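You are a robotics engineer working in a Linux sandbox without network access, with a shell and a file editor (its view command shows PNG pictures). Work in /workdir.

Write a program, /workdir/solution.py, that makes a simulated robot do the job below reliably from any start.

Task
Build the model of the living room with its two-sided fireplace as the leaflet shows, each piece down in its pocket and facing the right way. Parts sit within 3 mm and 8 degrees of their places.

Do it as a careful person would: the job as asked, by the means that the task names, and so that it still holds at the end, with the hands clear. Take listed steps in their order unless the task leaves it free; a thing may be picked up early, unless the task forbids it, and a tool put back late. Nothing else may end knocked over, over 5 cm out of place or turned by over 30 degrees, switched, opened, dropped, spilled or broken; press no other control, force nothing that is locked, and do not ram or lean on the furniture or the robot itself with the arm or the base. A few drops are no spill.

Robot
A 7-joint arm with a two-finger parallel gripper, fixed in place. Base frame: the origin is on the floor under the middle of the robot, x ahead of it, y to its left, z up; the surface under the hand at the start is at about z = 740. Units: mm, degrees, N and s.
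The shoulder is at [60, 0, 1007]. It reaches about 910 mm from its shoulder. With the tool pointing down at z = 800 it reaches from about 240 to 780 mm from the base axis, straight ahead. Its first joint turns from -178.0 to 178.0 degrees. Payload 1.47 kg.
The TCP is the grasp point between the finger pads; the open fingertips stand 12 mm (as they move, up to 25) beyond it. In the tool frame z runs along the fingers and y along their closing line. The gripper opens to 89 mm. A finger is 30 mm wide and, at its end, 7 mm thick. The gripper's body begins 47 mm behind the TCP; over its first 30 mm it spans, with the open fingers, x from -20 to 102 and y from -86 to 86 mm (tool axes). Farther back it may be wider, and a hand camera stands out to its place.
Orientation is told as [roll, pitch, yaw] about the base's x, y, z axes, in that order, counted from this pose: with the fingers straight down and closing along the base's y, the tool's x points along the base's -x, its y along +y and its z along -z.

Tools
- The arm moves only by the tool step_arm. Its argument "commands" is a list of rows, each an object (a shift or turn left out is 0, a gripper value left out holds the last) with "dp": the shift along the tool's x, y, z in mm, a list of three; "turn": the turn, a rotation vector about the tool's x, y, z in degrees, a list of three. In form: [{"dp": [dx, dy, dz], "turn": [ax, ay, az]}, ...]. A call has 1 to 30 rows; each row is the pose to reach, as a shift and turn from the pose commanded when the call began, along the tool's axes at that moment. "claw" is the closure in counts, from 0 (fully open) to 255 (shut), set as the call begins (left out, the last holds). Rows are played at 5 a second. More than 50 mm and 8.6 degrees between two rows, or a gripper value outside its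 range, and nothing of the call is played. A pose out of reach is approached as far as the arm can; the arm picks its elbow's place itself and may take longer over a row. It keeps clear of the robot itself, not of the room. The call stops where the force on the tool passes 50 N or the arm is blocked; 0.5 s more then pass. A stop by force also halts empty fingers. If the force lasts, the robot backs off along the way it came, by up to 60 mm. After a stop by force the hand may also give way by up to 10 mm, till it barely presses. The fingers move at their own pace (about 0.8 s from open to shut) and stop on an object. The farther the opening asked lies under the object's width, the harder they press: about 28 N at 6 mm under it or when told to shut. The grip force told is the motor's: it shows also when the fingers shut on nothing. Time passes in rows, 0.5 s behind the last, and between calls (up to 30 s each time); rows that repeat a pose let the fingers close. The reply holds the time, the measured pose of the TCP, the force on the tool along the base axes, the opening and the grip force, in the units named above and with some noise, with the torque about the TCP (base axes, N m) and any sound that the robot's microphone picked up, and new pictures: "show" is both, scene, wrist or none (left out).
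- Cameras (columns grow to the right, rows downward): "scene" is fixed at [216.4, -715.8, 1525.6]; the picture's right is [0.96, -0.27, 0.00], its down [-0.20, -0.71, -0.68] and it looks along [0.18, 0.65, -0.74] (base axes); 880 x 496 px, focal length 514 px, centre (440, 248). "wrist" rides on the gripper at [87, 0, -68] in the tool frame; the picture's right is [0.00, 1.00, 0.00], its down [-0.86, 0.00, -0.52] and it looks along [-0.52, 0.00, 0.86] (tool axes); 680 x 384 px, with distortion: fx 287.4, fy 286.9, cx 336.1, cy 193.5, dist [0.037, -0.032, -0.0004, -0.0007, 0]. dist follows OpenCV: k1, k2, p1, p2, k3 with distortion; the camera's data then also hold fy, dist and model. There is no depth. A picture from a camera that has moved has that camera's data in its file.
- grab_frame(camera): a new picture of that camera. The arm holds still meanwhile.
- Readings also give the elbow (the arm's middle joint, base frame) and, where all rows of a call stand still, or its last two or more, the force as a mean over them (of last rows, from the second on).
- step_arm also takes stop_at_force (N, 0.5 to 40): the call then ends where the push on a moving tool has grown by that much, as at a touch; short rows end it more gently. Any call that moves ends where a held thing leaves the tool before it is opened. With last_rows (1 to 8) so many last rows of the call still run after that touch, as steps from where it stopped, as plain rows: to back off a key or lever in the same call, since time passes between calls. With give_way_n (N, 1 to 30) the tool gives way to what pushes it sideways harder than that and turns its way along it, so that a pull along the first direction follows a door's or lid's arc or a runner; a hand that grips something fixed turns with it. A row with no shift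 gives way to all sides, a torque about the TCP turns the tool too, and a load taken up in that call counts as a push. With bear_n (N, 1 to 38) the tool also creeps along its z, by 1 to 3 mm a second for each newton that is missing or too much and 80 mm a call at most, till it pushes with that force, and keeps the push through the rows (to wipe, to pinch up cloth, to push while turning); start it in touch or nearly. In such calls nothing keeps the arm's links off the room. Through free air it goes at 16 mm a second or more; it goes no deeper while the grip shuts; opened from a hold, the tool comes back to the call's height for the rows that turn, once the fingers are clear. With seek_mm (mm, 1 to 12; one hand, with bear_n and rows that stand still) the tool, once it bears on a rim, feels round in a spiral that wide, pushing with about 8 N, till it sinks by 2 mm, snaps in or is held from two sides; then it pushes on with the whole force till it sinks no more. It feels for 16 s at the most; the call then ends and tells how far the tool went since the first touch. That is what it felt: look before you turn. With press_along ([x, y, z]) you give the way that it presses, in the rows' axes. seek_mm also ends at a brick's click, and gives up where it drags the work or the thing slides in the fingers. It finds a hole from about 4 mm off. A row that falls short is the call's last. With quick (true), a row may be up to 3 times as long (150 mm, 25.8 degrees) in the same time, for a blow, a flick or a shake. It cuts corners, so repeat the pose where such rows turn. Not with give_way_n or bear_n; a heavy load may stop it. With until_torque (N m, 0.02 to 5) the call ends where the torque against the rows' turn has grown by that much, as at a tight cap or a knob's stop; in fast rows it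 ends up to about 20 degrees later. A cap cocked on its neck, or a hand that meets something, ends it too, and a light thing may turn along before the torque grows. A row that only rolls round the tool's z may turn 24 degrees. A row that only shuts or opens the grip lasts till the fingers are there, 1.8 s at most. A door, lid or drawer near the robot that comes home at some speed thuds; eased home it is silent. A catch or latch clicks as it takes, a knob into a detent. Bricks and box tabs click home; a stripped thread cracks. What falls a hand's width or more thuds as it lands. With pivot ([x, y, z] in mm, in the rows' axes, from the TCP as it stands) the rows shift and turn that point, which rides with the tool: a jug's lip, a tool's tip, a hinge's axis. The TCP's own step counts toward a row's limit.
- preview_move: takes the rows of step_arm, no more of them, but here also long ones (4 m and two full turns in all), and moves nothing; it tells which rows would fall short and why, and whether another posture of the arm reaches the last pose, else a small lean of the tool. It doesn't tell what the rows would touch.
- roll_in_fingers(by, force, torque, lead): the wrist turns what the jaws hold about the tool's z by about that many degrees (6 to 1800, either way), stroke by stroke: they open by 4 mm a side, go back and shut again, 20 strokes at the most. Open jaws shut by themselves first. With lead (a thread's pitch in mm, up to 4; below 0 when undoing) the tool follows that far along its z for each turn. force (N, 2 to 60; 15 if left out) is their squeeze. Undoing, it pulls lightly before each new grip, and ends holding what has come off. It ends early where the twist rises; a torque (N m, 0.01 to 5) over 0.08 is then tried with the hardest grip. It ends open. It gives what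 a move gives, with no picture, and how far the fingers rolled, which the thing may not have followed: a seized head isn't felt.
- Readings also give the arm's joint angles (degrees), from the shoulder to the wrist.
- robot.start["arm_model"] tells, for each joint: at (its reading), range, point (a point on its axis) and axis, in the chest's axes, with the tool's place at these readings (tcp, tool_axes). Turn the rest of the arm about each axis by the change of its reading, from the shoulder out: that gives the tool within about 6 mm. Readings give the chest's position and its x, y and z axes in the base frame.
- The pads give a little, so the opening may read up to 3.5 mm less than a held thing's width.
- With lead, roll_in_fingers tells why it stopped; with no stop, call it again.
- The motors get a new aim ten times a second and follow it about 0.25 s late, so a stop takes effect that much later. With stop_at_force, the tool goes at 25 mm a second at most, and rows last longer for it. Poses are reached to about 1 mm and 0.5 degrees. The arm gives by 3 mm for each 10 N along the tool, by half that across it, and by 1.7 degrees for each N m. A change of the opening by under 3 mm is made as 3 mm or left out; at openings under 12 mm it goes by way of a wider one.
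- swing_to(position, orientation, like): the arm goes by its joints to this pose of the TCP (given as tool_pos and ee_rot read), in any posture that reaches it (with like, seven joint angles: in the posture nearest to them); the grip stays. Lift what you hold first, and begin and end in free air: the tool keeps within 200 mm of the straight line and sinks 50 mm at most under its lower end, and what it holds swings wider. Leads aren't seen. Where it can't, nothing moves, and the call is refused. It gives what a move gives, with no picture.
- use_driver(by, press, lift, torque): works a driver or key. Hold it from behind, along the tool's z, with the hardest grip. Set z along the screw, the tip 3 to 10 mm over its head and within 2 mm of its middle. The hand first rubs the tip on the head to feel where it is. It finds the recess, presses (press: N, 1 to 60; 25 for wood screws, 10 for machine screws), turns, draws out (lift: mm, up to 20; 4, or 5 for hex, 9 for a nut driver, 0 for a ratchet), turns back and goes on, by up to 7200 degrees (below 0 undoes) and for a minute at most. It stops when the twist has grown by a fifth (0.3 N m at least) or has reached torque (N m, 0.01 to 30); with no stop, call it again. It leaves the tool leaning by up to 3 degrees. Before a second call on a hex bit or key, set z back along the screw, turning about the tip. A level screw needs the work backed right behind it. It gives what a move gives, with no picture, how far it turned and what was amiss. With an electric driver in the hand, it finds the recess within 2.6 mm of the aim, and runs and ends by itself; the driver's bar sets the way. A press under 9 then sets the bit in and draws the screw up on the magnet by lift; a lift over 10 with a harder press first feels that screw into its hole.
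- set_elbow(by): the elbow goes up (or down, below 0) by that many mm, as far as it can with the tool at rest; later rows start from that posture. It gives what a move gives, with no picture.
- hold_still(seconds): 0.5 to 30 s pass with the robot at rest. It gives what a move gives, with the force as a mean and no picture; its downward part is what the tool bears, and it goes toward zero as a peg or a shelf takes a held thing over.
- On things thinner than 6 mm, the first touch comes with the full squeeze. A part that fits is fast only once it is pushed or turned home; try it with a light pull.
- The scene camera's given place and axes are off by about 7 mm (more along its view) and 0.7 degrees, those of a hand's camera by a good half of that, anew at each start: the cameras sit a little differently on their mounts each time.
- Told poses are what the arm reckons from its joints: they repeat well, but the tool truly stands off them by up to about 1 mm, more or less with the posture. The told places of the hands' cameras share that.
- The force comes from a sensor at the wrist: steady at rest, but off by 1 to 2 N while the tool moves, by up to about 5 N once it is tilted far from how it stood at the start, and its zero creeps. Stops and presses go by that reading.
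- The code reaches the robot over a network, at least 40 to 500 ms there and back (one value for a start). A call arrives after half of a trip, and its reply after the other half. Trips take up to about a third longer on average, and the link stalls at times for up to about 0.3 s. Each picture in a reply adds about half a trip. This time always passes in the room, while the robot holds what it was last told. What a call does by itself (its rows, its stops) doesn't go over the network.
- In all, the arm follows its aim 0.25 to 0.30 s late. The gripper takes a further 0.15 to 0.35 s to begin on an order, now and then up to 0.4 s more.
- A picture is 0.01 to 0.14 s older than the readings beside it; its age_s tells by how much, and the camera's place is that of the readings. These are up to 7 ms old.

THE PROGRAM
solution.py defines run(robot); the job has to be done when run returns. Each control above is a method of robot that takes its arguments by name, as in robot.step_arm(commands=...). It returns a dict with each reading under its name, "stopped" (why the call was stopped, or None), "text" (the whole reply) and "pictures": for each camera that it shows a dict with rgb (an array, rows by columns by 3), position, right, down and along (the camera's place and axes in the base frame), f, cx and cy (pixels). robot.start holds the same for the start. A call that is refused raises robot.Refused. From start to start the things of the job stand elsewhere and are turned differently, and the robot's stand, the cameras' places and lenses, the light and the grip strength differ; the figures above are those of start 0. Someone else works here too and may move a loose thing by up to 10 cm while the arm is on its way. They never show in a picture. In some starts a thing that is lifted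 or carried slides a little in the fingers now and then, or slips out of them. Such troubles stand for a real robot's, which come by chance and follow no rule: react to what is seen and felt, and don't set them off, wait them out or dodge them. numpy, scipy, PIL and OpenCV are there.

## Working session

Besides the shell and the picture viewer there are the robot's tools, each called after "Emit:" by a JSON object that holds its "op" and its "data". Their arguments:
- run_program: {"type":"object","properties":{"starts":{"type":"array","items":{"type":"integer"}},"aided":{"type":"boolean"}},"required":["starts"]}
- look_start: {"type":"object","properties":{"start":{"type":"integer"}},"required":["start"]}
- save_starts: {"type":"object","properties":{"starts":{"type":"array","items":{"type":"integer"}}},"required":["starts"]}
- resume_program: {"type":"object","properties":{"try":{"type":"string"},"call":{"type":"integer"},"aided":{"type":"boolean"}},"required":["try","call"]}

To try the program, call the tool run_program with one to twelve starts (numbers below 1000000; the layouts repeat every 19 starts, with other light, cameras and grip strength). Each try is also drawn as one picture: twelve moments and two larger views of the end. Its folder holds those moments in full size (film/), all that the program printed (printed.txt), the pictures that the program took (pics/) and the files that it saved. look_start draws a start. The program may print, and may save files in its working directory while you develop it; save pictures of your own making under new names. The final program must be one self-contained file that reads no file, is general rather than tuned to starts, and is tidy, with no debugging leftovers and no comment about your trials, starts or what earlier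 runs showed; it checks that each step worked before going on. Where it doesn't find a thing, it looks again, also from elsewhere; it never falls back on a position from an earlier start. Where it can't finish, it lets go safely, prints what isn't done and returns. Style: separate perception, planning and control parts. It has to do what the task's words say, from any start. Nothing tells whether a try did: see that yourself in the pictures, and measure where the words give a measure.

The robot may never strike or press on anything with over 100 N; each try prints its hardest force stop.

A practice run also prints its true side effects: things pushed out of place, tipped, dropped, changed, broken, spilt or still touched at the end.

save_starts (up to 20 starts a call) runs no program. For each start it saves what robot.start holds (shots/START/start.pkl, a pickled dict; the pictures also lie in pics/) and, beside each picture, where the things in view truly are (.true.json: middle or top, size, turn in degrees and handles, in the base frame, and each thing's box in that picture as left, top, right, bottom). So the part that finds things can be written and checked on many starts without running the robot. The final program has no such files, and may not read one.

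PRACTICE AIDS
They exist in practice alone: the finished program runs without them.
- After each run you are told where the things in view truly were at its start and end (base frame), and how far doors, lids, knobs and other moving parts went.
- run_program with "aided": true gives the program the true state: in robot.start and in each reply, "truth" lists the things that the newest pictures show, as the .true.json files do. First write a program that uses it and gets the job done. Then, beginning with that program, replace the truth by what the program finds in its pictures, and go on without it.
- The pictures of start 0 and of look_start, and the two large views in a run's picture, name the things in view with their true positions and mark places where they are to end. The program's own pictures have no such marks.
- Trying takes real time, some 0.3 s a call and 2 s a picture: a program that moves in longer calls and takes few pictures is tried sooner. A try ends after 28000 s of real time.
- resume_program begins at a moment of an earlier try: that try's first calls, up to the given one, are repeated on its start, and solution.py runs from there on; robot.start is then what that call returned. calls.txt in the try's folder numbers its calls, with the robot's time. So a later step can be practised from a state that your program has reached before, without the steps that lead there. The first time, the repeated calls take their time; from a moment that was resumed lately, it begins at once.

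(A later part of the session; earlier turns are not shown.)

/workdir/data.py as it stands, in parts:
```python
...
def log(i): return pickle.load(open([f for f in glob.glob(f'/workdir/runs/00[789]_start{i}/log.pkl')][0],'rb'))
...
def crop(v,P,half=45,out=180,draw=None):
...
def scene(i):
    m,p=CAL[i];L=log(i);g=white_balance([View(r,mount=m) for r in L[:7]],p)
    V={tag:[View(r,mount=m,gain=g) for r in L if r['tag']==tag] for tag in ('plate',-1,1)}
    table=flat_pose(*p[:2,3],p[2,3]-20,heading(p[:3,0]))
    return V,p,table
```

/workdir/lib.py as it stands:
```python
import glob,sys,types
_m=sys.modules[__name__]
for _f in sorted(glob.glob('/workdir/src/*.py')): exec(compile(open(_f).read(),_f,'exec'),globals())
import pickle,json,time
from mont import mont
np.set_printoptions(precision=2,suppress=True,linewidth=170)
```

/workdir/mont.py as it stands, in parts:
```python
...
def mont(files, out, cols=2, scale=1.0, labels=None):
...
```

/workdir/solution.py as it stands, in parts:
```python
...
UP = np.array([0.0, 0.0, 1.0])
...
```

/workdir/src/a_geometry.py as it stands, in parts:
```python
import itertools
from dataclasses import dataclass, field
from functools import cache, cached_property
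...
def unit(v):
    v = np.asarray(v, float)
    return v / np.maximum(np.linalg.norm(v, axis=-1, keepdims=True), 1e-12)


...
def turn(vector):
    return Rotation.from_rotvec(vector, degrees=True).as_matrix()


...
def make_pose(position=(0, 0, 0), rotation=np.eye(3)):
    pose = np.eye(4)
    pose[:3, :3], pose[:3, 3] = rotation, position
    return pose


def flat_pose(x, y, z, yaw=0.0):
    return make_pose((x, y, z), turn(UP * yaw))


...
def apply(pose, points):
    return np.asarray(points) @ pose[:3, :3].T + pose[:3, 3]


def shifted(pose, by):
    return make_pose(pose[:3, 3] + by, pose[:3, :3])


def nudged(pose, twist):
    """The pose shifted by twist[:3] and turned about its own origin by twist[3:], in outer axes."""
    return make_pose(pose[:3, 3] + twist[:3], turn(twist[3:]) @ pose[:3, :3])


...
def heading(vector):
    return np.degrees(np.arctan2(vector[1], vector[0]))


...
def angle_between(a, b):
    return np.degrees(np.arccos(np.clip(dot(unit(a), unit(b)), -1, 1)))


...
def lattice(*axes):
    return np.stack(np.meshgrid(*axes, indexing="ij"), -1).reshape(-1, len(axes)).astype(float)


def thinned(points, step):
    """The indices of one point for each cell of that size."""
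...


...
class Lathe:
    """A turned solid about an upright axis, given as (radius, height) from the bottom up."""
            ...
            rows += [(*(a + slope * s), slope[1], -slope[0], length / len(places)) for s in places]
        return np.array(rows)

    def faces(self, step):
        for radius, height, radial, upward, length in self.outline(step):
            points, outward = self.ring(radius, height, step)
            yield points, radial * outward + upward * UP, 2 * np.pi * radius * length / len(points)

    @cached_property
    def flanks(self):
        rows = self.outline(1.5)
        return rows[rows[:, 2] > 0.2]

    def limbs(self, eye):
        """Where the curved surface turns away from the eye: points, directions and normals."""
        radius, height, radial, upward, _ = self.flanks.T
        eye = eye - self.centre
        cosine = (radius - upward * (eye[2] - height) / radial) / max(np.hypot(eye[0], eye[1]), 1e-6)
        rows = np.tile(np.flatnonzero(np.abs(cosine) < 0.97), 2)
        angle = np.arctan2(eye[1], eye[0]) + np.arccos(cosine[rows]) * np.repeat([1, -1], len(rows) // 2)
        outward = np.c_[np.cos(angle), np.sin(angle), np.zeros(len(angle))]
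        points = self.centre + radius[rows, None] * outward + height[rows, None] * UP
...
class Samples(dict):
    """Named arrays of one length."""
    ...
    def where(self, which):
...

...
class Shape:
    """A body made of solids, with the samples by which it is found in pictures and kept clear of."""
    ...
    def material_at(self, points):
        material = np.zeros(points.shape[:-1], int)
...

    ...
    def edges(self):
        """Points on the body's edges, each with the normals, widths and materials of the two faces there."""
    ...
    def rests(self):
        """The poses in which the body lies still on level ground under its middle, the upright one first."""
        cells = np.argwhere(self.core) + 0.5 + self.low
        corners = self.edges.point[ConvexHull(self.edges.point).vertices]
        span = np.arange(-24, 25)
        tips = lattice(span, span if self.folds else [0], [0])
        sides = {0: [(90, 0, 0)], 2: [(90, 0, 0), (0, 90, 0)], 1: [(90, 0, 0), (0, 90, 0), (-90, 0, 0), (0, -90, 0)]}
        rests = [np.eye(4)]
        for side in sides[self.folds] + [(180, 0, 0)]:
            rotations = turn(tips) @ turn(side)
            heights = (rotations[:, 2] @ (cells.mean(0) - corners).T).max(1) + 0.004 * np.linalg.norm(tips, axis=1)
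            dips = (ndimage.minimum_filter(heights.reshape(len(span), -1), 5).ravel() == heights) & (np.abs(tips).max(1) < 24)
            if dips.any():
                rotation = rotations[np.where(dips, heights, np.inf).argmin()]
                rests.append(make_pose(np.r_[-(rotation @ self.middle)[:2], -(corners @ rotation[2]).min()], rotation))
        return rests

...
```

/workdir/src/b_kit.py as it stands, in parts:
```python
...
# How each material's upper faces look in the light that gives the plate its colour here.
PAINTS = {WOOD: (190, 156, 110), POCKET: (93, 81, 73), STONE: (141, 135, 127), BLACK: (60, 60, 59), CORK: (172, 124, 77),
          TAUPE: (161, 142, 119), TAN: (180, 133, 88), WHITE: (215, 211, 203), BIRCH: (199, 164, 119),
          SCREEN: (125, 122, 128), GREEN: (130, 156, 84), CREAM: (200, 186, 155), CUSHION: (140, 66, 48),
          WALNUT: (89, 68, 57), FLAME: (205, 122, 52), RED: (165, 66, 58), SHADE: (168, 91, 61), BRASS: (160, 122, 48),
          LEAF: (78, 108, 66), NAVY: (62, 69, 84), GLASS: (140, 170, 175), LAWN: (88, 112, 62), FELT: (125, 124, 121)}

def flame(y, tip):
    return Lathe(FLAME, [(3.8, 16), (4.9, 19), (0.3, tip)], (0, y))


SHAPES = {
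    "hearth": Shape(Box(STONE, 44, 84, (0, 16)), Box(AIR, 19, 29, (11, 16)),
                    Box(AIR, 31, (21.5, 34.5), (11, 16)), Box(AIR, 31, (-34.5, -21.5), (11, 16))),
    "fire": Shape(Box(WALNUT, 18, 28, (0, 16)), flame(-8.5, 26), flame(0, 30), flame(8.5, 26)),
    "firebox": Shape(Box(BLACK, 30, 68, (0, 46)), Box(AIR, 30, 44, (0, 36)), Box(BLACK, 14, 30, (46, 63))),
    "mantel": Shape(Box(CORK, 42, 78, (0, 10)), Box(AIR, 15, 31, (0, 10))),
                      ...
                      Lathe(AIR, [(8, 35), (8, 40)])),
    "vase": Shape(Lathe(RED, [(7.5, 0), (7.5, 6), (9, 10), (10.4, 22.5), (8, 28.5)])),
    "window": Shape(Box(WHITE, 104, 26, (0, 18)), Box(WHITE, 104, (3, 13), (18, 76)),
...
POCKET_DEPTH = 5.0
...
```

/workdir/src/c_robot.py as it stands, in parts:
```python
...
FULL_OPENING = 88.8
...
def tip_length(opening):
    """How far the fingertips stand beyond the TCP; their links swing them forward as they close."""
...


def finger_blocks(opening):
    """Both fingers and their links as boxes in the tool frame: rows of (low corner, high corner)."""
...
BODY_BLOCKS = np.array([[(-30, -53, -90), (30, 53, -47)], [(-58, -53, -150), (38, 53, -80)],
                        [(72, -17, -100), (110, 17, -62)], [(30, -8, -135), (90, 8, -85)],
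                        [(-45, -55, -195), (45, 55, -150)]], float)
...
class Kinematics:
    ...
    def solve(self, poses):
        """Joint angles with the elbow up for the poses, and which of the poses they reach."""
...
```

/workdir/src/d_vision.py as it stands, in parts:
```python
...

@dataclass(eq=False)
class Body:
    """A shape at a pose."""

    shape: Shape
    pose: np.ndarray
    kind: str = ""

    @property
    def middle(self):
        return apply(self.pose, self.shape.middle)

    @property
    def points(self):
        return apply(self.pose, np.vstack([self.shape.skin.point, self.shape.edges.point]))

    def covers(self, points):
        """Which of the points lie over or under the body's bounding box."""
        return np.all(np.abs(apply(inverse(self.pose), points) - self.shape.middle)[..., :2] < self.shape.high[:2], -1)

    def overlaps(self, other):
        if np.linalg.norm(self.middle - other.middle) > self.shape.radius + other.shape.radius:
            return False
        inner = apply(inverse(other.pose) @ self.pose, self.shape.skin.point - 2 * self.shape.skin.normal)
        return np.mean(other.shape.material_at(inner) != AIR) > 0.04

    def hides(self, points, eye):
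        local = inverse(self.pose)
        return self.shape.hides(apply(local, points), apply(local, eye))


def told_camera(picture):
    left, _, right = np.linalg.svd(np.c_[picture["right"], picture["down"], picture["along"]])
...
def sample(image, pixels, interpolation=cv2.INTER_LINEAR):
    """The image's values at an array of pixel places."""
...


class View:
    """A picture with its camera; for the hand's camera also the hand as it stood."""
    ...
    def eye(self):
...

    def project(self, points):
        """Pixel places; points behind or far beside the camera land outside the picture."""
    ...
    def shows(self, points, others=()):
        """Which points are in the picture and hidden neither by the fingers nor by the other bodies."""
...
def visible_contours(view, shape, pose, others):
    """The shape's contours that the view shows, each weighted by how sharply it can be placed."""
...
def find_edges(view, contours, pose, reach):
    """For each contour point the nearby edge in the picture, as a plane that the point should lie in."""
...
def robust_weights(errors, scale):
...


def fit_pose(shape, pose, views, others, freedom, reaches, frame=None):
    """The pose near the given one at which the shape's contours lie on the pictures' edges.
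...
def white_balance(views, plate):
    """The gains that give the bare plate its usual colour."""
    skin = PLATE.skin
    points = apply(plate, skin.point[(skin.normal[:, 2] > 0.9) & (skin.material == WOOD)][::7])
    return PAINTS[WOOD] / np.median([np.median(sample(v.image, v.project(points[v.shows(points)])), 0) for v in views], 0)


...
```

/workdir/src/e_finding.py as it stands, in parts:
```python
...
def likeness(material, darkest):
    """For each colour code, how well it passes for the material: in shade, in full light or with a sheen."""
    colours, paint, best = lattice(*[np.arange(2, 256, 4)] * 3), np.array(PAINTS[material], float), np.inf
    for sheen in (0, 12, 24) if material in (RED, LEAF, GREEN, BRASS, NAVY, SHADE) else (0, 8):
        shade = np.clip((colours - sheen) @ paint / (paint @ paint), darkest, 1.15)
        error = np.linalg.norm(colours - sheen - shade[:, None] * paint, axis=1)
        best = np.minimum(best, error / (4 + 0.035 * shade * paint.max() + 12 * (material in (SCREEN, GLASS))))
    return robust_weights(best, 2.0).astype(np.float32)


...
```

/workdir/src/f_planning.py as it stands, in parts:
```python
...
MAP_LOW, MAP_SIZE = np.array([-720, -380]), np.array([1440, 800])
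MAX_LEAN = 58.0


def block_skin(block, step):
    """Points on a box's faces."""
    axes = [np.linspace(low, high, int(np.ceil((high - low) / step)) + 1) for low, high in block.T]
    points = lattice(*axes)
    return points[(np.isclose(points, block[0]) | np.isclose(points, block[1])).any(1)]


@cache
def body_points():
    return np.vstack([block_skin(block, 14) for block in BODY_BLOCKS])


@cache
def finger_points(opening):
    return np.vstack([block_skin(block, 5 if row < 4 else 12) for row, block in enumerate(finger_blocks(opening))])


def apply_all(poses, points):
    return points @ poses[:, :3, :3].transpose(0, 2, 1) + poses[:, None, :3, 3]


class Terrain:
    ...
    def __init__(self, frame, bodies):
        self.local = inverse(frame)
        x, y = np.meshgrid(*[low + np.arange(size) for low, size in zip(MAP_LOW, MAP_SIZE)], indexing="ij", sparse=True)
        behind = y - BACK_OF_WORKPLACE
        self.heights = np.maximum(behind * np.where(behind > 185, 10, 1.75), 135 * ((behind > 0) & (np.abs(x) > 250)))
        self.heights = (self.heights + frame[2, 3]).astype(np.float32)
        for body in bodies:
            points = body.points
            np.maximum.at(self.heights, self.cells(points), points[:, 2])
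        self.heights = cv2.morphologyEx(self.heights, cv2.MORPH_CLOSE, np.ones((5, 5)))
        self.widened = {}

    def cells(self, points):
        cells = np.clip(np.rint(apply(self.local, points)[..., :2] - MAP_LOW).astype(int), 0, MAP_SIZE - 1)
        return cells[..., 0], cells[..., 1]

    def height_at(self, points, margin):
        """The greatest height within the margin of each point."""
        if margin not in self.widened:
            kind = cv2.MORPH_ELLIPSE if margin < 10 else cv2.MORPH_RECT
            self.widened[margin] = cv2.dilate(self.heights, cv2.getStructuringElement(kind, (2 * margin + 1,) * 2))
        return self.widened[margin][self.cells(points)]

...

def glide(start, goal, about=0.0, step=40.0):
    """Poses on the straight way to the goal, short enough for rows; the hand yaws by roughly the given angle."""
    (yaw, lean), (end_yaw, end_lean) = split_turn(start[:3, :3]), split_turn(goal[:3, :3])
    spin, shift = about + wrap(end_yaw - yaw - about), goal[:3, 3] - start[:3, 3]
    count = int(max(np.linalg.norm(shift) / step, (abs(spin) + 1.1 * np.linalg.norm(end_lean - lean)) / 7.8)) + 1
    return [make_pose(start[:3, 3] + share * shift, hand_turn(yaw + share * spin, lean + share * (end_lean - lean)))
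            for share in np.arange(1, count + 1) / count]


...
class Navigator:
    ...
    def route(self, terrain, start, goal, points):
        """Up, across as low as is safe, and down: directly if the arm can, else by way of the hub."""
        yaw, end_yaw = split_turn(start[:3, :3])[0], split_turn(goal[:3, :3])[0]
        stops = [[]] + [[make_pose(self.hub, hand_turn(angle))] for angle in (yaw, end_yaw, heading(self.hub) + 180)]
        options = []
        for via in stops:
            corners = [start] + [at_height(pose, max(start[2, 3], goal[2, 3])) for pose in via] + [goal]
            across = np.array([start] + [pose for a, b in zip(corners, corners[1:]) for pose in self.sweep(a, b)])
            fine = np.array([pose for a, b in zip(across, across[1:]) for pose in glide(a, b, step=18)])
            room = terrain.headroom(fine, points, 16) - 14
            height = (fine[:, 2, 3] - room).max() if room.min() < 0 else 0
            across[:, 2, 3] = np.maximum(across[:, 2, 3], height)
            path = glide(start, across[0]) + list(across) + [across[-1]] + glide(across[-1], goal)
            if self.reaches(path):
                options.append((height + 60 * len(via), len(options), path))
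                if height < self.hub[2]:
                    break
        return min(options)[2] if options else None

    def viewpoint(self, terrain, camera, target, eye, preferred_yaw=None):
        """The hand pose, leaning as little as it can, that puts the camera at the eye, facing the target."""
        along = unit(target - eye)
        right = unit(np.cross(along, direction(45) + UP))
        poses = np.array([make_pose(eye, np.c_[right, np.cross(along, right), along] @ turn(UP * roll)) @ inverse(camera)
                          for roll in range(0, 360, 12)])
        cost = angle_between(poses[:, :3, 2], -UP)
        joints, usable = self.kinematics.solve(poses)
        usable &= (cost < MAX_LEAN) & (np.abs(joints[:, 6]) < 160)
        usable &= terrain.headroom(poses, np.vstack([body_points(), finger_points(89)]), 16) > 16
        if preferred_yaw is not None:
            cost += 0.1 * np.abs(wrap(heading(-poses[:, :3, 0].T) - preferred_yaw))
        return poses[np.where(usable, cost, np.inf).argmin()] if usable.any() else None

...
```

```bash
cd /workdir && cat >> data.py <<'E'
def found():
    R={}
    for f in ('d1.pkl','d2.pkl'): R.update(pickle.load(open('/workdir/'+f,'rb')))
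    return R
def u8(a): return np.clip(a,0,255)[...,::-1].astype(np.uint8).copy()
E
cat > t.py <<'E'
from data import *
R=found();ims=[]
for i in (1,2,10,13,14):
    V,p,table=scene(i);q=[q for k,q in R[i][0] if k=='television'][0]
    v=max(V[1],key=lambda v:-unit(v.eye-q[:3,3])@q[:3,1])
    U,W=np.meshgrid(np.arange(-40,40,.27),np.arange(55,-25,-.27));ims.append(u8(sample(v.image,v.project(apply(q,np.stack([U,0*U-3.5,W],-1))),cv2.INTER_CUBIC)))
    print(sample(v.image,v.project(apply(q,np.array([[x,-3.5,z] for z in (15,27,38) for x in (-20,0,20)])))).round().tolist())
V,p,table=scene(3);q=[q for k,q in R[3][0] if k=='vase'][0]
for v in V[1][2:7]: ims.append(crop(v,apply(q,[0,0,14]),24,297,[(Body(SHAPES['vase'],q),(255,255,0))]))
L=pickle.load(open('runs/004_start0/log.pkl','rb'));he=pickle.load(open('he0.pkl','rb'));VV=[View(l,mount=nudged(np.eye(4),he[:6])) for l in L[15:]]
it={k:flat_pose(*v) for k,v in pickle.load(open('items.pkl','rb')).items()}
for n in ('vase','ottoman','fire'):
    q=it[n];c=apply(q,[0,0,14]);vs=[v for v in VV if v.shows(c[None]+np.array([[15,0,0],[-15,0,0],[0,15,0],[0,-15,0]])).all() and np.linalg.norm(v.eye-c)<260]
    vs=sorted(vs,key=lambda v:unit(v.eye-c)[2]);
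    for v in vs[:4]+vs[-1:]: ims.append(crop(v,c,24,297,[(Body(SHAPES[n],q),(255,255,0))]))
mont(ims,'v/a.png',5)
E
python3 t.py
```

```text
[[128.0, 117.0, 108.0], [115.0, 93.0, 76.0], [129.0, 106.0, 87.0], [145.0, 159.0, 171.0], [144.0, 149.0, 154.0], [139.0, 115.0, 96.0], [135.0, 156.0, 176.0], [139.0, 161.0, 181.0], [143.0, 154.0, 166.0]]
[[100.0, 80.0, 64.0], [121.0, 93.0, 72.0], [112.0, 92.0, 74.0], [138.0, 147.0, 156.0], [158.0, 161.0, 165.0], [58.0, 57.0, 53.0], [136.0, 155.0, 174.0], [147.0, 168.0, 190.0], [59.0, 58.0, 54.0]]
[[122.0, 105.0, 93.0], [120.0, 96.0, 76.0], [119.0, 95.0, 76.0], [136.0, 150.0, 163.0], [143.0, 149.0, 158.0], [130.0, 104.0, 83.0], [131.0, 153.0, 174.0], [134.0, 156.0, 178.0], [139.0, 155.0, 173.0]]
[[118.0, 100.0, 87.0], [117.0, 92.0, 74.0], [117.0, 93.0, 75.0], [138.0, 149.0, 160.0], [139.0, 143.0, 150.0], [126.0, 98.0, 79.0], [134.0, 153.0, 174.0], [133.0, 152.0, 173.0], [133.0, 145.0, 160.0]]
[[137.0, 133.0, 125.0], [119.0, 101.0, 82.0], [138.0, 121.0, 101.0], [153.0, 168.0, 177.0], [149.0, 155.0, 156.0], [143.0, 125.0, 107.0], [147.0, 167.0, 181.0], [147.0, 168.0, 182.0], [154.0, 163.0, 168.0]]
```

View /workdir/v/a.png

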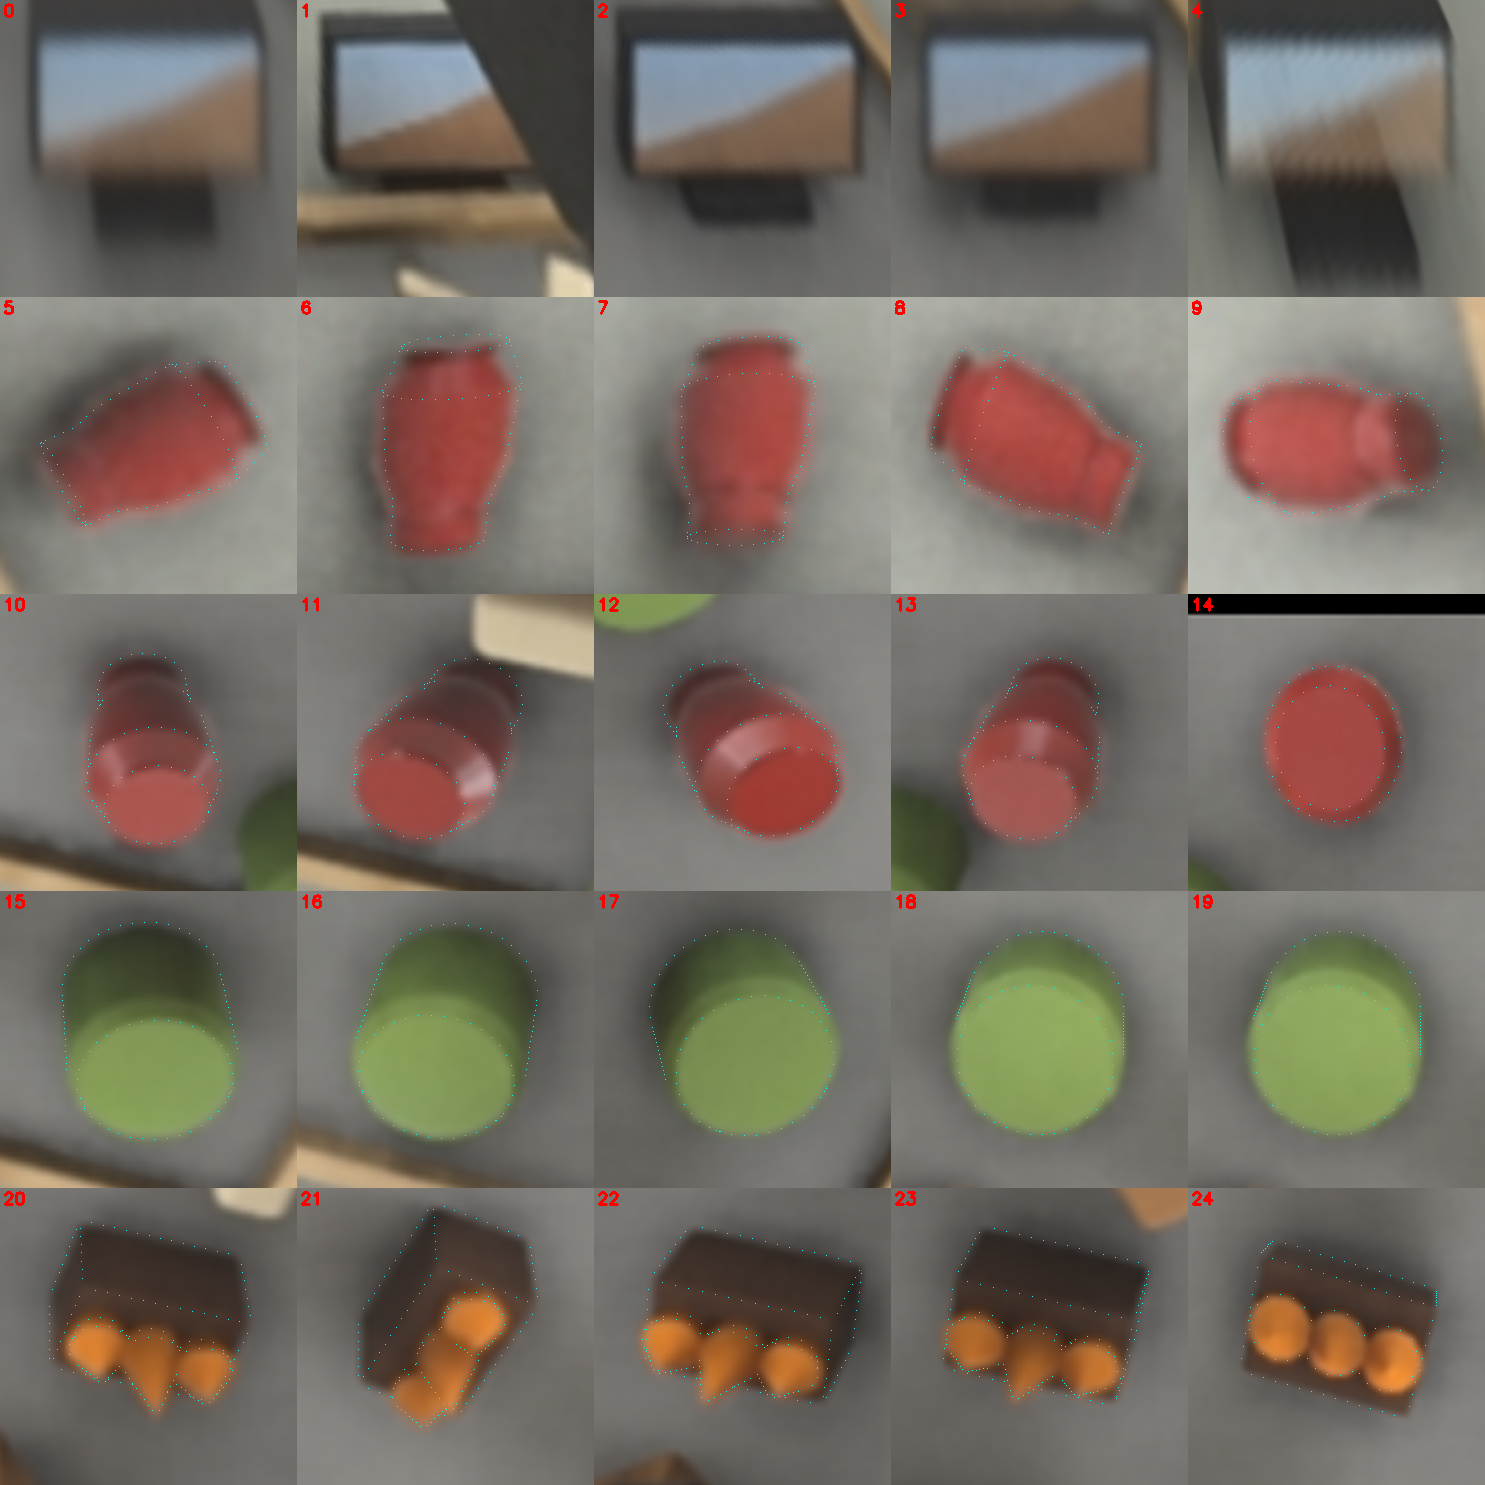

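```bash
cd /workdir && python3 - <<'E'
s=open('src/b_kit.py').read()
a=s.index('PAINTS = {');b=s.index('def flame')
s=s[:a]+'''PAINTS = {WOOD: [(190, 156, 110)], POCKET: [(93, 81, 73)], STONE: [(141, 135, 127)], BLACK: [(60, 60, 59)],
          CORK: [(172, 124, 77)], TAUPE: [(161, 142, 119)], TAN: [(180, 133, 88)], WHITE: [(215, 211, 203)],
          BIRCH: [(199, 164, 119)], SCREEN: [(165, 188, 212), (170, 134, 107), (185, 185, 190)], GREEN: [(130, 156, 84)],
          CREAM: [(200, 186, 155)], CUSHION: [(140, 66, 48)], WALNUT: [(89, 68, 57)], FLAME: [(205, 122, 52)],
          RED: [(165, 66, 58)], SHADE: [(168, 91, 61)], BRASS: [(160, 122, 48)], LEAF: [(78, 108, 66)],
          NAVY: [(62, 69, 84)], GLASS: [(150, 178, 200), (130, 165, 130), (195, 205, 200)], LAWN: [(88, 112, 62)],
          FELT: [(125, 124, 121)]}


'''+s[b:]
s=s.replace("[(7.5, 0), (7.5, 6), (9, 10), (10.4, 22.5), (8, 28.5)]","[(7.5, 0), (7.5, 6), (9.2, 9.5), (10.4, 16), (10.4, 22), (7.4, 26.5), (8, 28.5)]")
open('src/b_kit.py','w').write(s)
s=open('src/e_finding.py').read()
a=s.index('    colours, paint, best =');b=s.index('    return robust_weights(best')
s=s[:a]+'''    colours, best = lattice(*[np.arange(2, 256, 4)] * 3), np.inf
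    sheens = (0, 12, 24) if material in (RED, LEAF, GREEN, BRASS, NAVY, SHADE) else (0, 8)
    for paint, sheen in itertools.product(np.array(PAINTS[material], float), sheens):
        shade = np.clip((colours - sheen) @ paint / (paint @ paint), darkest, 1.15)
        error = np.linalg.norm(colours - sheen - shade[:, None] * paint, axis=1)
        best = np.minimum(best, error / (4 + 0.035 * shade * paint.max()))
'''+s[b:]
open('src/e_finding.py','w').write(s)
s=open('src/d_vision.py').read()
s=s.replace("return PAINTS[WOOD] /","return PAINTS[WOOD][0] /")
open('src/d_vision.py','w').write(s)
E
cat > lathefit.py <<'E'
from data import *
from scipy.optimize import minimize
R=found()
L=pickle.load(open('runs/004_start0/log.pkl','rb'));he=pickle.load(open('he0.pkl','rb'));VV=[View(l,mount=nudged(np.eye(4),he[:6])) for l in L[30:]]
it={k:flat_pose(*v) for k,v in pickle.load(open('items.pkl','rb')).items()}
D=[(VV,it['vase'],0)]
for i in (3,17,1,9,16):
    V,p,table=scene(i);q=[q for k,q in R[i][0] if k=='vase'][0]
    if i==17:
        c=apply(q,[0,0,12]);q=flat_pose(*c[:2],table[2,3],heading(table[:3,0])+90)@SHAPES['vase'].rests[1]
    D.append((V[1],q,i in(3,17)))
def shape(x): return Shape(Lathe(RED,[(x[0],0),(x[0],x[1]),(x[2],x[3]),(x[4],x[5]),(x[6],x[7]),(x[8],x[9]),(x[10],x[11])]))
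x=np.array([7.5,6,9.2,9.5,10.4,16,10.4,22,7.4,26.5,8,28.5])
def cost(x):
    s=shape(x);c=0
    for vs,q,ly in D:
        for v in vs:
            cs=visible_contours(v,s,q,[])
            cs=cs.where(cs.rim)
            if cs.count: e=find_edges(v,cs,q,2.5);c+=(1+2*ly)*np.average(e.strength*np.exp(-.5*(e.offset/.6)**2),weights=e.expected+1e-6)
    return -c
for rep in range(3):
    s=shape(x);D=[(vs,fit_pose(s,q,vs,[],[5,5,3,10,10,10] if ly else [3,3,.3,.01,.01,.01],(5,4,3,2,2)),ly) for vs,q,ly in D]
    best=cost(x)
    for k in range(12):
        for d in (.25,-.25):
            while True:
                y=x.copy();y[k]+=d*(1+(k%2 and k<10));c=cost(y)
                if c<best-.02: x,best=y,c
                else: break
    print(x,best,[angle_between(q[:3,2],UP).round(1) for _,q,ly in D if ly],shape(x).rests[1][:3,2],flush=True)
s=shape(x);ims=[]
for vs,q,ly in D[:3]: ims+=[crop(v,apply(q,[0,0,14]),24,240,[(Body(s,q),(255,255,0))]) for v in vs[1:7]]
mont(ims,'v/a.png',6)
E
python3 lathefit.py
```

```text
[ 7.    5.5   8.45  9.    9.4  16.    9.9  22.    8.65 26.5   8.   28.5 ] -53.85518318558551 [np.float64(87.7), np.float64(87.1)] [ 0.   -1.    0.03]
[ 7.    6.    8.45  9.    9.65 16.5   9.9  22.    8.65 26.5   8.   28.5 ] -55.0562963382821 [np.float64(89.3), np.float64(90.2)] [ 0.   -1.    0.03]
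[ 7.    6.5   8.45  9.5   9.65 16.5   9.9  22.    8.65 26.5   8.   28.5 ] -55.328554997684655 [np.float64(89.6), np.float64(90.5)] [ 0.   -1.    0.03]
```

View /workdir/v/a.png

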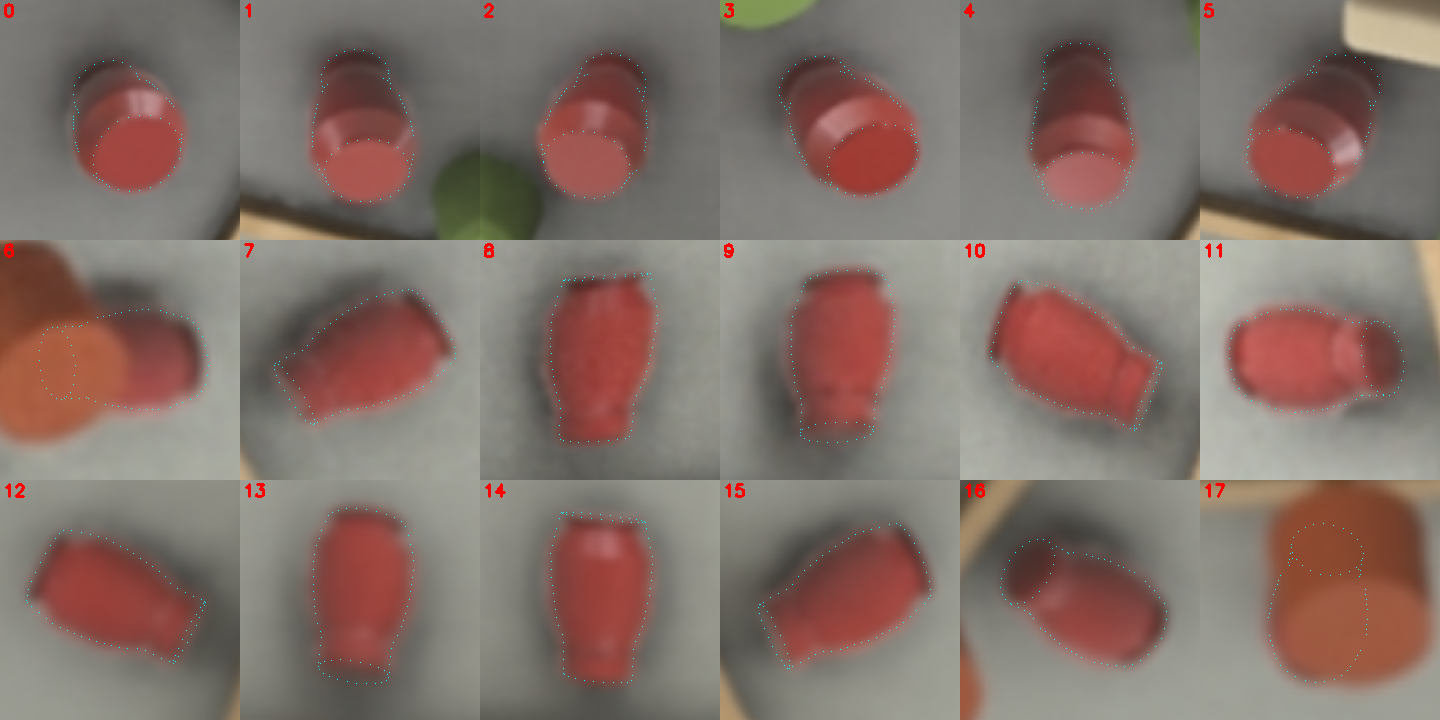

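```bash
cd /workdir && python3 - <<'E'
s=open('src/b_kit.py').read()
s=s.replace("[(7.5, 0), (7.5, 6), (9.2, 9.5), (10.4, 16), (10.4, 22), (7.4, 26.5), (8, 28.5)]","[(7.2, 0), (7.2, 6.3), (8.7, 9.3), (9.9, 16.5), (10.1, 22), (7.6, 26.5), (8, 28.5)]")
s=s.rstrip()+'''


@dataclass(eq=False)
class Step:
    """A piece's place: on the plate or on an earlier step's piece, and how deep it goes in."""

    kind: str
    x: float = 0.0
    y: float = 0.0
    yaw: float = 0.0
    on: str = "plate"
    floor: float = -POCKET_DEPTH
    depth: float = POCKET_DEPTH

    @property
    def place(self):
        return flat_pose(self.x, self.y, self.floor, self.yaw)


LEAFLET = [
    Step("hearth", 25, 0), Step("fire", on="hearth", floor=11), Step("firebox", on="hearth", floor=11),
    Step("mantel", on="firebox", floor=46, depth=17), Step("chimney", on="firebox", floor=56, depth=7),
    Step("corner", -138, -93, 180), Step("seat", -138, -46, 90), Step("seat", -91, -93, 180),
    Step("media unit", -98, 98), Step("coffee table", -66, -12), Step("television", on="media unit", floor=22, depth=4),
    Step("armchair", 138, 42, -90), Step("armchair", 138, -80, -90), Step("ottoman", 82, 42), Step("ottoman", 82, -80),
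    Step("pedestal", 132, -19), Step("vase", on="pedestal", floor=35),
    Step("window", 104, 100), Step("lamp", -14, -96), Step("plant", -4, 98),
]


'''
open('src/b_kit.py','w').write(s)

s=open('src/a_geometry.py').read()
s=s.replace('''    @cached_property
    def rests(self):''','''    @cached_property
    def centre_of_mass(self):
        return np.argwhere(self.core).mean(0) + 0.5 + self.low

    @cached_property
    def rests(self):''')
s=s.replace("        cells = np.argwhere(self.core) + 0.5 + self.low\n","")
s=s.replace("(cells.mean(0) - corners)","(self.centre_of_mass - corners)")
open('src/a_geometry.py','w').write(s)

s=open('src/f_planning.py').read()
a=s.index('def block_skin');b=s.index('def apply_all')
s=s[:a]+'''def block_skin(block, step):
    """Points on those faces of a part of the hand that can look downward."""
    points = lattice(*[np.linspace(low, high, int(np.ceil((high - low) / step)) + 1) for low, high in block.T])
    return points[np.isclose(points[:, 0], block[0, 0]) | np.isclose(points, block[1])[:, [0, 2]].any(1)]


@cache
def hand_points(opening):
    """The hand's outline in the tool frame; the fingertips also as they stand once they have closed on a piece."""
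    fingers, closed = finger_blocks(opening), finger_blocks(max(opening - 2 * FINGER_GAP - 2, 0))
    fingers[:4, 1, 2] += closed[0, 1, 2] - fingers[0, 1, 2]
    return np.vstack([block_skin(block, 6) for block in fingers[:4]]
                     + [block_skin(block, 13) for block in (*fingers[4:], *BODY_BLOCKS)])


'''+s[b:]
s=s.replace("MAX_LEAN = 58.0","MAX_LEAN = 58.0\nFINGER_GAP = 5.0")
s=s.replace("np.vstack([body_points(), finger_points(89)])","hand_points(FULL_OPENING)")
a=s.index('        self.heights = (self.heights + frame');b=s.index('    def cells(')
s=s[:a]+'''        self.heights = (self.heights + frame[2, 3]).astype(np.float32)
        self.add(bodies)

    def add(self, bodies):
        for body in bodies:
            points = body.points
            np.maximum.at(self.heights, self.cells(points), points[:, 2])
        self.heights = cv2.morphologyEx(self.heights, cv2.MORPH_CLOSE, np.ones((5, 5)))
        self.widened = {}

    def plus(self, body):
        terrain = copy.copy(self)
        terrain.heights = self.heights.copy()
        terrain.add([body])
        return terrain

'''+s[b:]
a=s.index('    def height_at(');b=s.index('def glide')
s=s[:a]+'''    def heights_within(self, margin):
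        """The map of the greatest height within the margin of each place."""
        if margin not in self.widened:
            kind = cv2.MORPH_ELLIPSE if margin < 10 else cv2.MORPH_RECT
            self.widened[margin] = cv2.dilate(self.heights, cv2.getStructuringElement(kind, (2 * margin + 1,) * 2))
        return self.widened[margin]

    def headroom(self, poses, points, *margins):
        """For each margin and pose, how far the points that ride with the pose stay above the terrain."""
        placed = apply_all(poses, points)
        cells = self.cells(placed)
        return np.array([(placed[..., 2] - self.heights_within(margin)[cells]).min(1) for margin in margins])


'''+s[b:]
s=s.replace("terrain.headroom(fine, points, 16) - 14","terrain.headroom(fine, points, 16)[0] - 14").replace("hand_points(FULL_OPENING), 16) > 16","hand_points(FULL_OPENING), 16)[0] > 16")
open('src/f_planning.py','w').write(s)
s=open('src/a_geometry.py').read()
s=s.replace("import itertools\n","import copy\nimport itertools\n")
open('src/a_geometry.py','w').write(s)
E
cat > src/g_grasping.py <<'E'
# ======================================================================================
# Planning: how to hold a piece, and by which moves to bring it to its place
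# ======================================================================================

PAD_WIDTH, PAD_LENGTH, JAW_DEPTH = 30, 41, 54


def thickness_maps(shape, axes):
    """The shape's two outer faces along the middle one of the axes, on a millimetre grid round its middle."""
    half = np.abs(axes.T) @ (shape.high - shape.middle)
    grids = [np.arange(-np.ceil(h) - 1, np.ceil(h) + 1, step) + step / 2 for h, step in zip(half, (1, 0.5, 1))]
    solid = (shape.material_at(shape.middle + lattice(*grids) @ axes.T) != AIR).reshape([len(g) for g in grids])
    faces = [np.where(solid, side * grids[1][:, None] + 0.25, -999).max(1) for side in (1, -1)]
    return np.stack(faces, -1).astype(np.float32), np.array([grids[0][0], grids[2][0]])


def pad_fits(shape, axes, faces, corner, swing):
    """The places of the pads on the faces, with the hand swung so far about its closing line."""
    hand = axes @ turn([0, swing, 0])
    mass, extent = (shape.centre_of_mass - shape.middle) @ hand, (shape.edges.point - shape.middle) @ hand
    across = mass[0] + np.arange(-45, 46) + 0.5
    along = np.arange(extent[:, 2].min() - JAW_DEPTH + 3, extent[:, 2].max()) + 0.5
    pixels = (lattice(across, [0], along) @ turn([0, swing, 0]).T)[:, [0, 2]] - corner
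    maps = sample(faces, pixels[:, ::-1].reshape(len(across), len(along), 2), cv2.INTER_NEAREST)
    x, z = np.meshgrid(np.arange(PAD_WIDTH) - (PAD_WIDTH - 1) / 2, np.arange(-PAD_LENGTH, 0) + 0.5, indexing="ij")
    for first, last in itertools.product(range(0, 61, 6), range(JAW_DEPTH, len(along) + 1, 2)):
        jaws = maps[first:first + PAD_WIDTH, :last]
        outer = jaws.max((0, 1))
        touch = (jaws[:, -PAD_LENGTH:] > outer - 0.9).all(-1)
        if not 3 < outer.sum() < FULL_OPENING - 2 * FINGER_GAP or touch.sum() < 25 or jaws[:, :-JAW_DEPTH].max(initial=-999) > -999:
            continue
        contact = np.c_[x[touch], z[touch]]
        spreads = np.sqrt(np.maximum(np.linalg.eigvalsh(np.cov(contact.T)), 0.01))
        tip = np.array([across[first] + (PAD_WIDTH - 1) / 2, (outer[0] - outer[1]) / 2, along[last - 1] + 0.5])
        lever = (tip + np.insert(contact.mean(0), 1, 0) - mass) * [1, 0.7, 0.3]
        cost = (10 / np.linalg.norm(spreads) + 3 / spreads[0] + np.linalg.norm(lever) / 10
                + (contact[:, 0].mean() / 7) ** 2 + (6 / contact[:, 1].min()) ** 2 + (contact[:, 1].mean() / 30) ** 2)
        if cost < 7:
            yield cost, outer.sum(), make_pose(shape.middle + hand @ (tip - UP * tip_length(outer.sum())), hand)


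@cache
def grasps(shape):
    """Ways to hold the shape: the tool's pose in its axes, the width held, and a cost for a weak hold."""
    found = []
    for shift in (0, 1, 2) if shape.folds else (0,):
        axes = np.roll(np.eye(3), shift, 0)
        faces, corner = thickness_maps(shape, axes)
        for swing in range(0, 360, 15):
            fits = sorted(pad_fits(shape, axes, faces, corner, swing), key=lambda fit: fit[0])
            kept = thinned(np.array([pose[:3, 3] @ pose[:3, :3] for *_, pose in fits]).reshape(-1, 3), [6, 6, 4])
            for cost, width, pose in [fits[i] for i in sorted(kept)[:36]]:
                found += [(pose @ flat_pose(0, 0, 0, flip), width, cost) for flip in (0, 180)]
    return Samples(zip(("pose", "width", "cost"), map(np.array, zip(*found))))


def twins(shape, pose):
    """The poses in which the shape looks the same; for a round one, some of them."""
    if shape.folds:
        return [pose @ flat_pose(0, 0, 0, 360 / shape.folds * i) for i in range(shape.folds)]
    level = heading(pose[2, :2]) if abs(pose[2, 2]) < 0.9 else -heading(pose[:3, 0])
    return [pose @ flat_pose(0, 0, 0, level + spin) for spin in range(0, 360, 20)]


def opening_for(width):
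    return min(round(width + 2 * FINGER_GAP), FULL_OPENING)


@dataclass
class Transfer:
    """One move of a piece: the tool's pose in its axes, the width held, and its poses before and after."""

    grasp: np.ndarray
    width: float
    source: np.ndarray
    target: np.ndarray
    cost: float


class GraspPlanner:
    """Chooses the grasps that bring one piece to a pose, setting it down in between if need be."""

    def __init__(self, kinematics, camera, terrain, shape):
        self.kinematics, self.camera, self.terrain, self.shape = kinematics, camera, terrain, shape

    def hand_costs(self, pose, tools, widths):
        """What speaks against the hand standing at each of the poses, round the piece at its pose."""
        costs, own = np.full(len(tools), np.inf), self.terrain.plus(Body(self.shape, pose))
        for width in np.unique(widths):
            points = hand_points(opening_for(width))
            for rows in np.array_split(np.flatnonzero(widths == width), np.sum(widths == width) // 200 + 1):
                room = self.terrain.headroom(tools[rows], points, 2, 4, 7, 12)
                free = own.headroom(tools[rows], points, 2)[0] > 2
                costs[rows] = np.where(free, [2, 0.8, 0.3] @ (room[1:] < 2) + 1.5 * np.exp((2 - room[0].clip(2)) / 2), np.inf)
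        free = np.flatnonzero(np.isfinite(costs))
        if len(free):
            joints, reached = self.kinematics.solve(tools[free])
            reached &= self.kinematics.solve(tools[free] + shifted(np.zeros((4, 4)), 110 * UP) * (np.arange(4) < 3)[:, None])[1]
            wrist, eyes = np.abs(joints[:, 6]), (tools[free] @ self.camera)[:, :3, 3]
            sights = eyes[:, None] + (apply(pose, self.shape.middle) - eyes)[:, None] * np.linspace(0.1, 0.9, 17)[:, None]
            hidden = (sights[..., 2] < self.terrain.heights[self.terrain.cells(sights)]).any(1)
            costs[free] += np.where(reached & (wrist < 162), 0, np.inf) + (wrist / 160) ** 6 + 2 * hidden
            costs[free] += (angle_between(tools[free, :3, 2], -UP) / 32) ** 2 + (42 / joints[:, 3]) ** 6
        return costs

    def rate(self, pose, wanted=True):
        """For each grasp, its least cost with the piece so placed, and the twin of the pose that gives it."""
        options, poses = grasps(self.shape), np.array(twins(self.shape, pose))
        tools = poses[:, None] @ options.pose
        usable = (np.abs(tools[..., 2, 1]) < 0.2) & (angle_between(tools[..., :3, 2], -UP) < MAX_LEAN + 3) & wanted
        costs = np.full(usable.shape, np.inf)
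        costs[usable] = self.hand_costs(pose, tools[usable], np.broadcast_to(options.width, usable.shape)[usable])
        return Samples(cost=costs.min(0), pose=poses[costs.argmin(0)])

    def link(self, source, target):
        options = grasps(self.shape)
        costs = options.cost + source.cost + target.cost
        best = costs.argmin()
        return Transfer(options.pose[best], options.width[best], source.pose[best], target.pose[best], costs[best])

    def plan(self, source, target, parking):
        """The cheapest chain of transfers from source to target; empty if there is none."""
        start, goal = self.rate(source), self.rate(target)
        chains = [[self.link(start, goal)]]
        if chains[0][0].cost > 13:
            for rests in (self.shape.rests[:1], self.shape.rests[1:]):
                stops = [self.rate(pose) for rest in rests for pose in parking(rest)]
                ...
        return chains


E
cat > t.py <<'E'
from data import *
for n,s in SHAPES.items():
    t=time.time();g=grasps(s);up=g.pose[:,2,2]<-.99;o=g.where(up);k=np.argsort(o.cost)
    print(n,g.count,up.sum(),round(time.time()-t,1))
    for w in np.unique(o.width):
        j=k[o.width[k]==w][0];print('     w',w,'cost',o.cost[j].round(2),'tip',apply(o.pose[j],[0,0,tip_length(w)]),'axis',o.pose[j][:3,1],(o.width==w).sum())
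E
python3 t.py
```

```text
hearth 3456 72 3.4
     w 44.0 cost 1.91 tip [ 0. -0. -1.] axis [1. 0. 0.] 72
fire 2750 94 1.2
     w 9.0 cost 5.11 tip [ 0.  0. 16.] axis [1. 0. 0.] 6
     w 18.0 cost 1.99 tip [ 0. -0.  0.] axis [1. 0. 0.] 52
     w 28.0 cost 2.36 tip [0. 0. 0.] axis [0. 1. 0.] 36
firebox 4588 144 3.8
     w 14.0 cost 2.55 tip [ 0.  0. 46.] axis [1. 0. 0.] 12
     w 30.0 cost 2.7 tip [ 0. -0. 30.] axis [1. 0. 0.] 62
     w 68.0 cost 1.48 tip [ 0.  0. 16.] axis [0. 1. 0.] 70
mantel 5014 72 3.3
     w 42.0 cost 2.5 tip [ 0. -0. -1.] axis [-1. -0.  0.] 44
     w 78.0 cost 2.8 tip [0. 0. 1.] axis [0. 1. 0.] 28
chimney 5184 144 4.0
     w 32.0 cost 1.53 tip [ 0. -0.  3.] axis [1. 0. 0.] 72
     w 64.0 cost 1.53 tip [0. 0. 3.] axis [0. 1. 0.] 72
corner 5184 144 3.5
     w 10.0 cost 3.1 tip [-4.38 16.   24.58] axis [ 0. -1.  0.] 20
     w 42.0 cost 1.66 tip [0.   1.62 0.58] axis [1. 0. 0.] 124
seat 5184 144 3.3
     w 10.0 cost 2.94 tip [-0.   16.   24.58] axis [ 0. -1.  0.] 26
     w 42.0 cost 1.62 tip [0.   2.26 0.58] axis [1. 0. 0.] 118
coffee table 5184 144 3.0
     w 36.0 cost 1.49 tip [ 0.   -0.    0.72] axis [1. 0. 0.] 72
     w 52.0 cost 1.49 tip [0.   0.   0.72] axis [0. 1. 0.] 72
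media unit 3456 72 3.9
     w 26.0 cost 1.56 tip [0. 0. 1.] axis [0. 1. 0.] 72
television 4464 144 2.7
     w 7.0 cost 1.49 tip [0. 0. 8.] axis [0. 1. 0.] 72
     w 64.0 cost 3.11 tip [ 0. -0.  8.] axis [1. 0. 0.] 72
armchair 5184 144 3.4
     w 9.0 cost 3.55 tip [-0.   14.5  40.58] axis [0. 1. 0.] 8
     w 36.0 cost 1.53 tip [0.   2.9  0.58] axis [1. 0. 0.] 72
     w 38.0 cost 1.68 tip [0.   0.   0.58] axis [0. 1. 0.] 64
ottoman 1194 46 0.5
     w 27.0 cost 3.08 tip [ 0.   0.  -0.8] axis [0. 1. 0.] 46
pedestal 1326 54 0.8
     w 40.0 cost 4.35 tip [-0.  0. 25.] axis [0. 1. 0.] 54
vase 692 32 0.4
     w 20.0 cost 4.67 tip [-0.   0.   7.5] axis [0. 1. 0.] 32
window 3456 72 5.1
     w 10.0 cost 2.12 tip [-0.  8. 25.] axis [0. 1. 0.] 72
lamp 914 68 1.1
     w 24.0 cost 4.94 tip [-0.  0. 63.] axis [0. 1. 0.] 12
     w 25.0 cost 4.65 tip [-0.  0. 57.] axis [0. 1. 0.] 6
     w 26.0 cost 5.42 tip [ 0.  0. 47.] axis [0. 1. 0.] 50
plant 854 0 0.8
```

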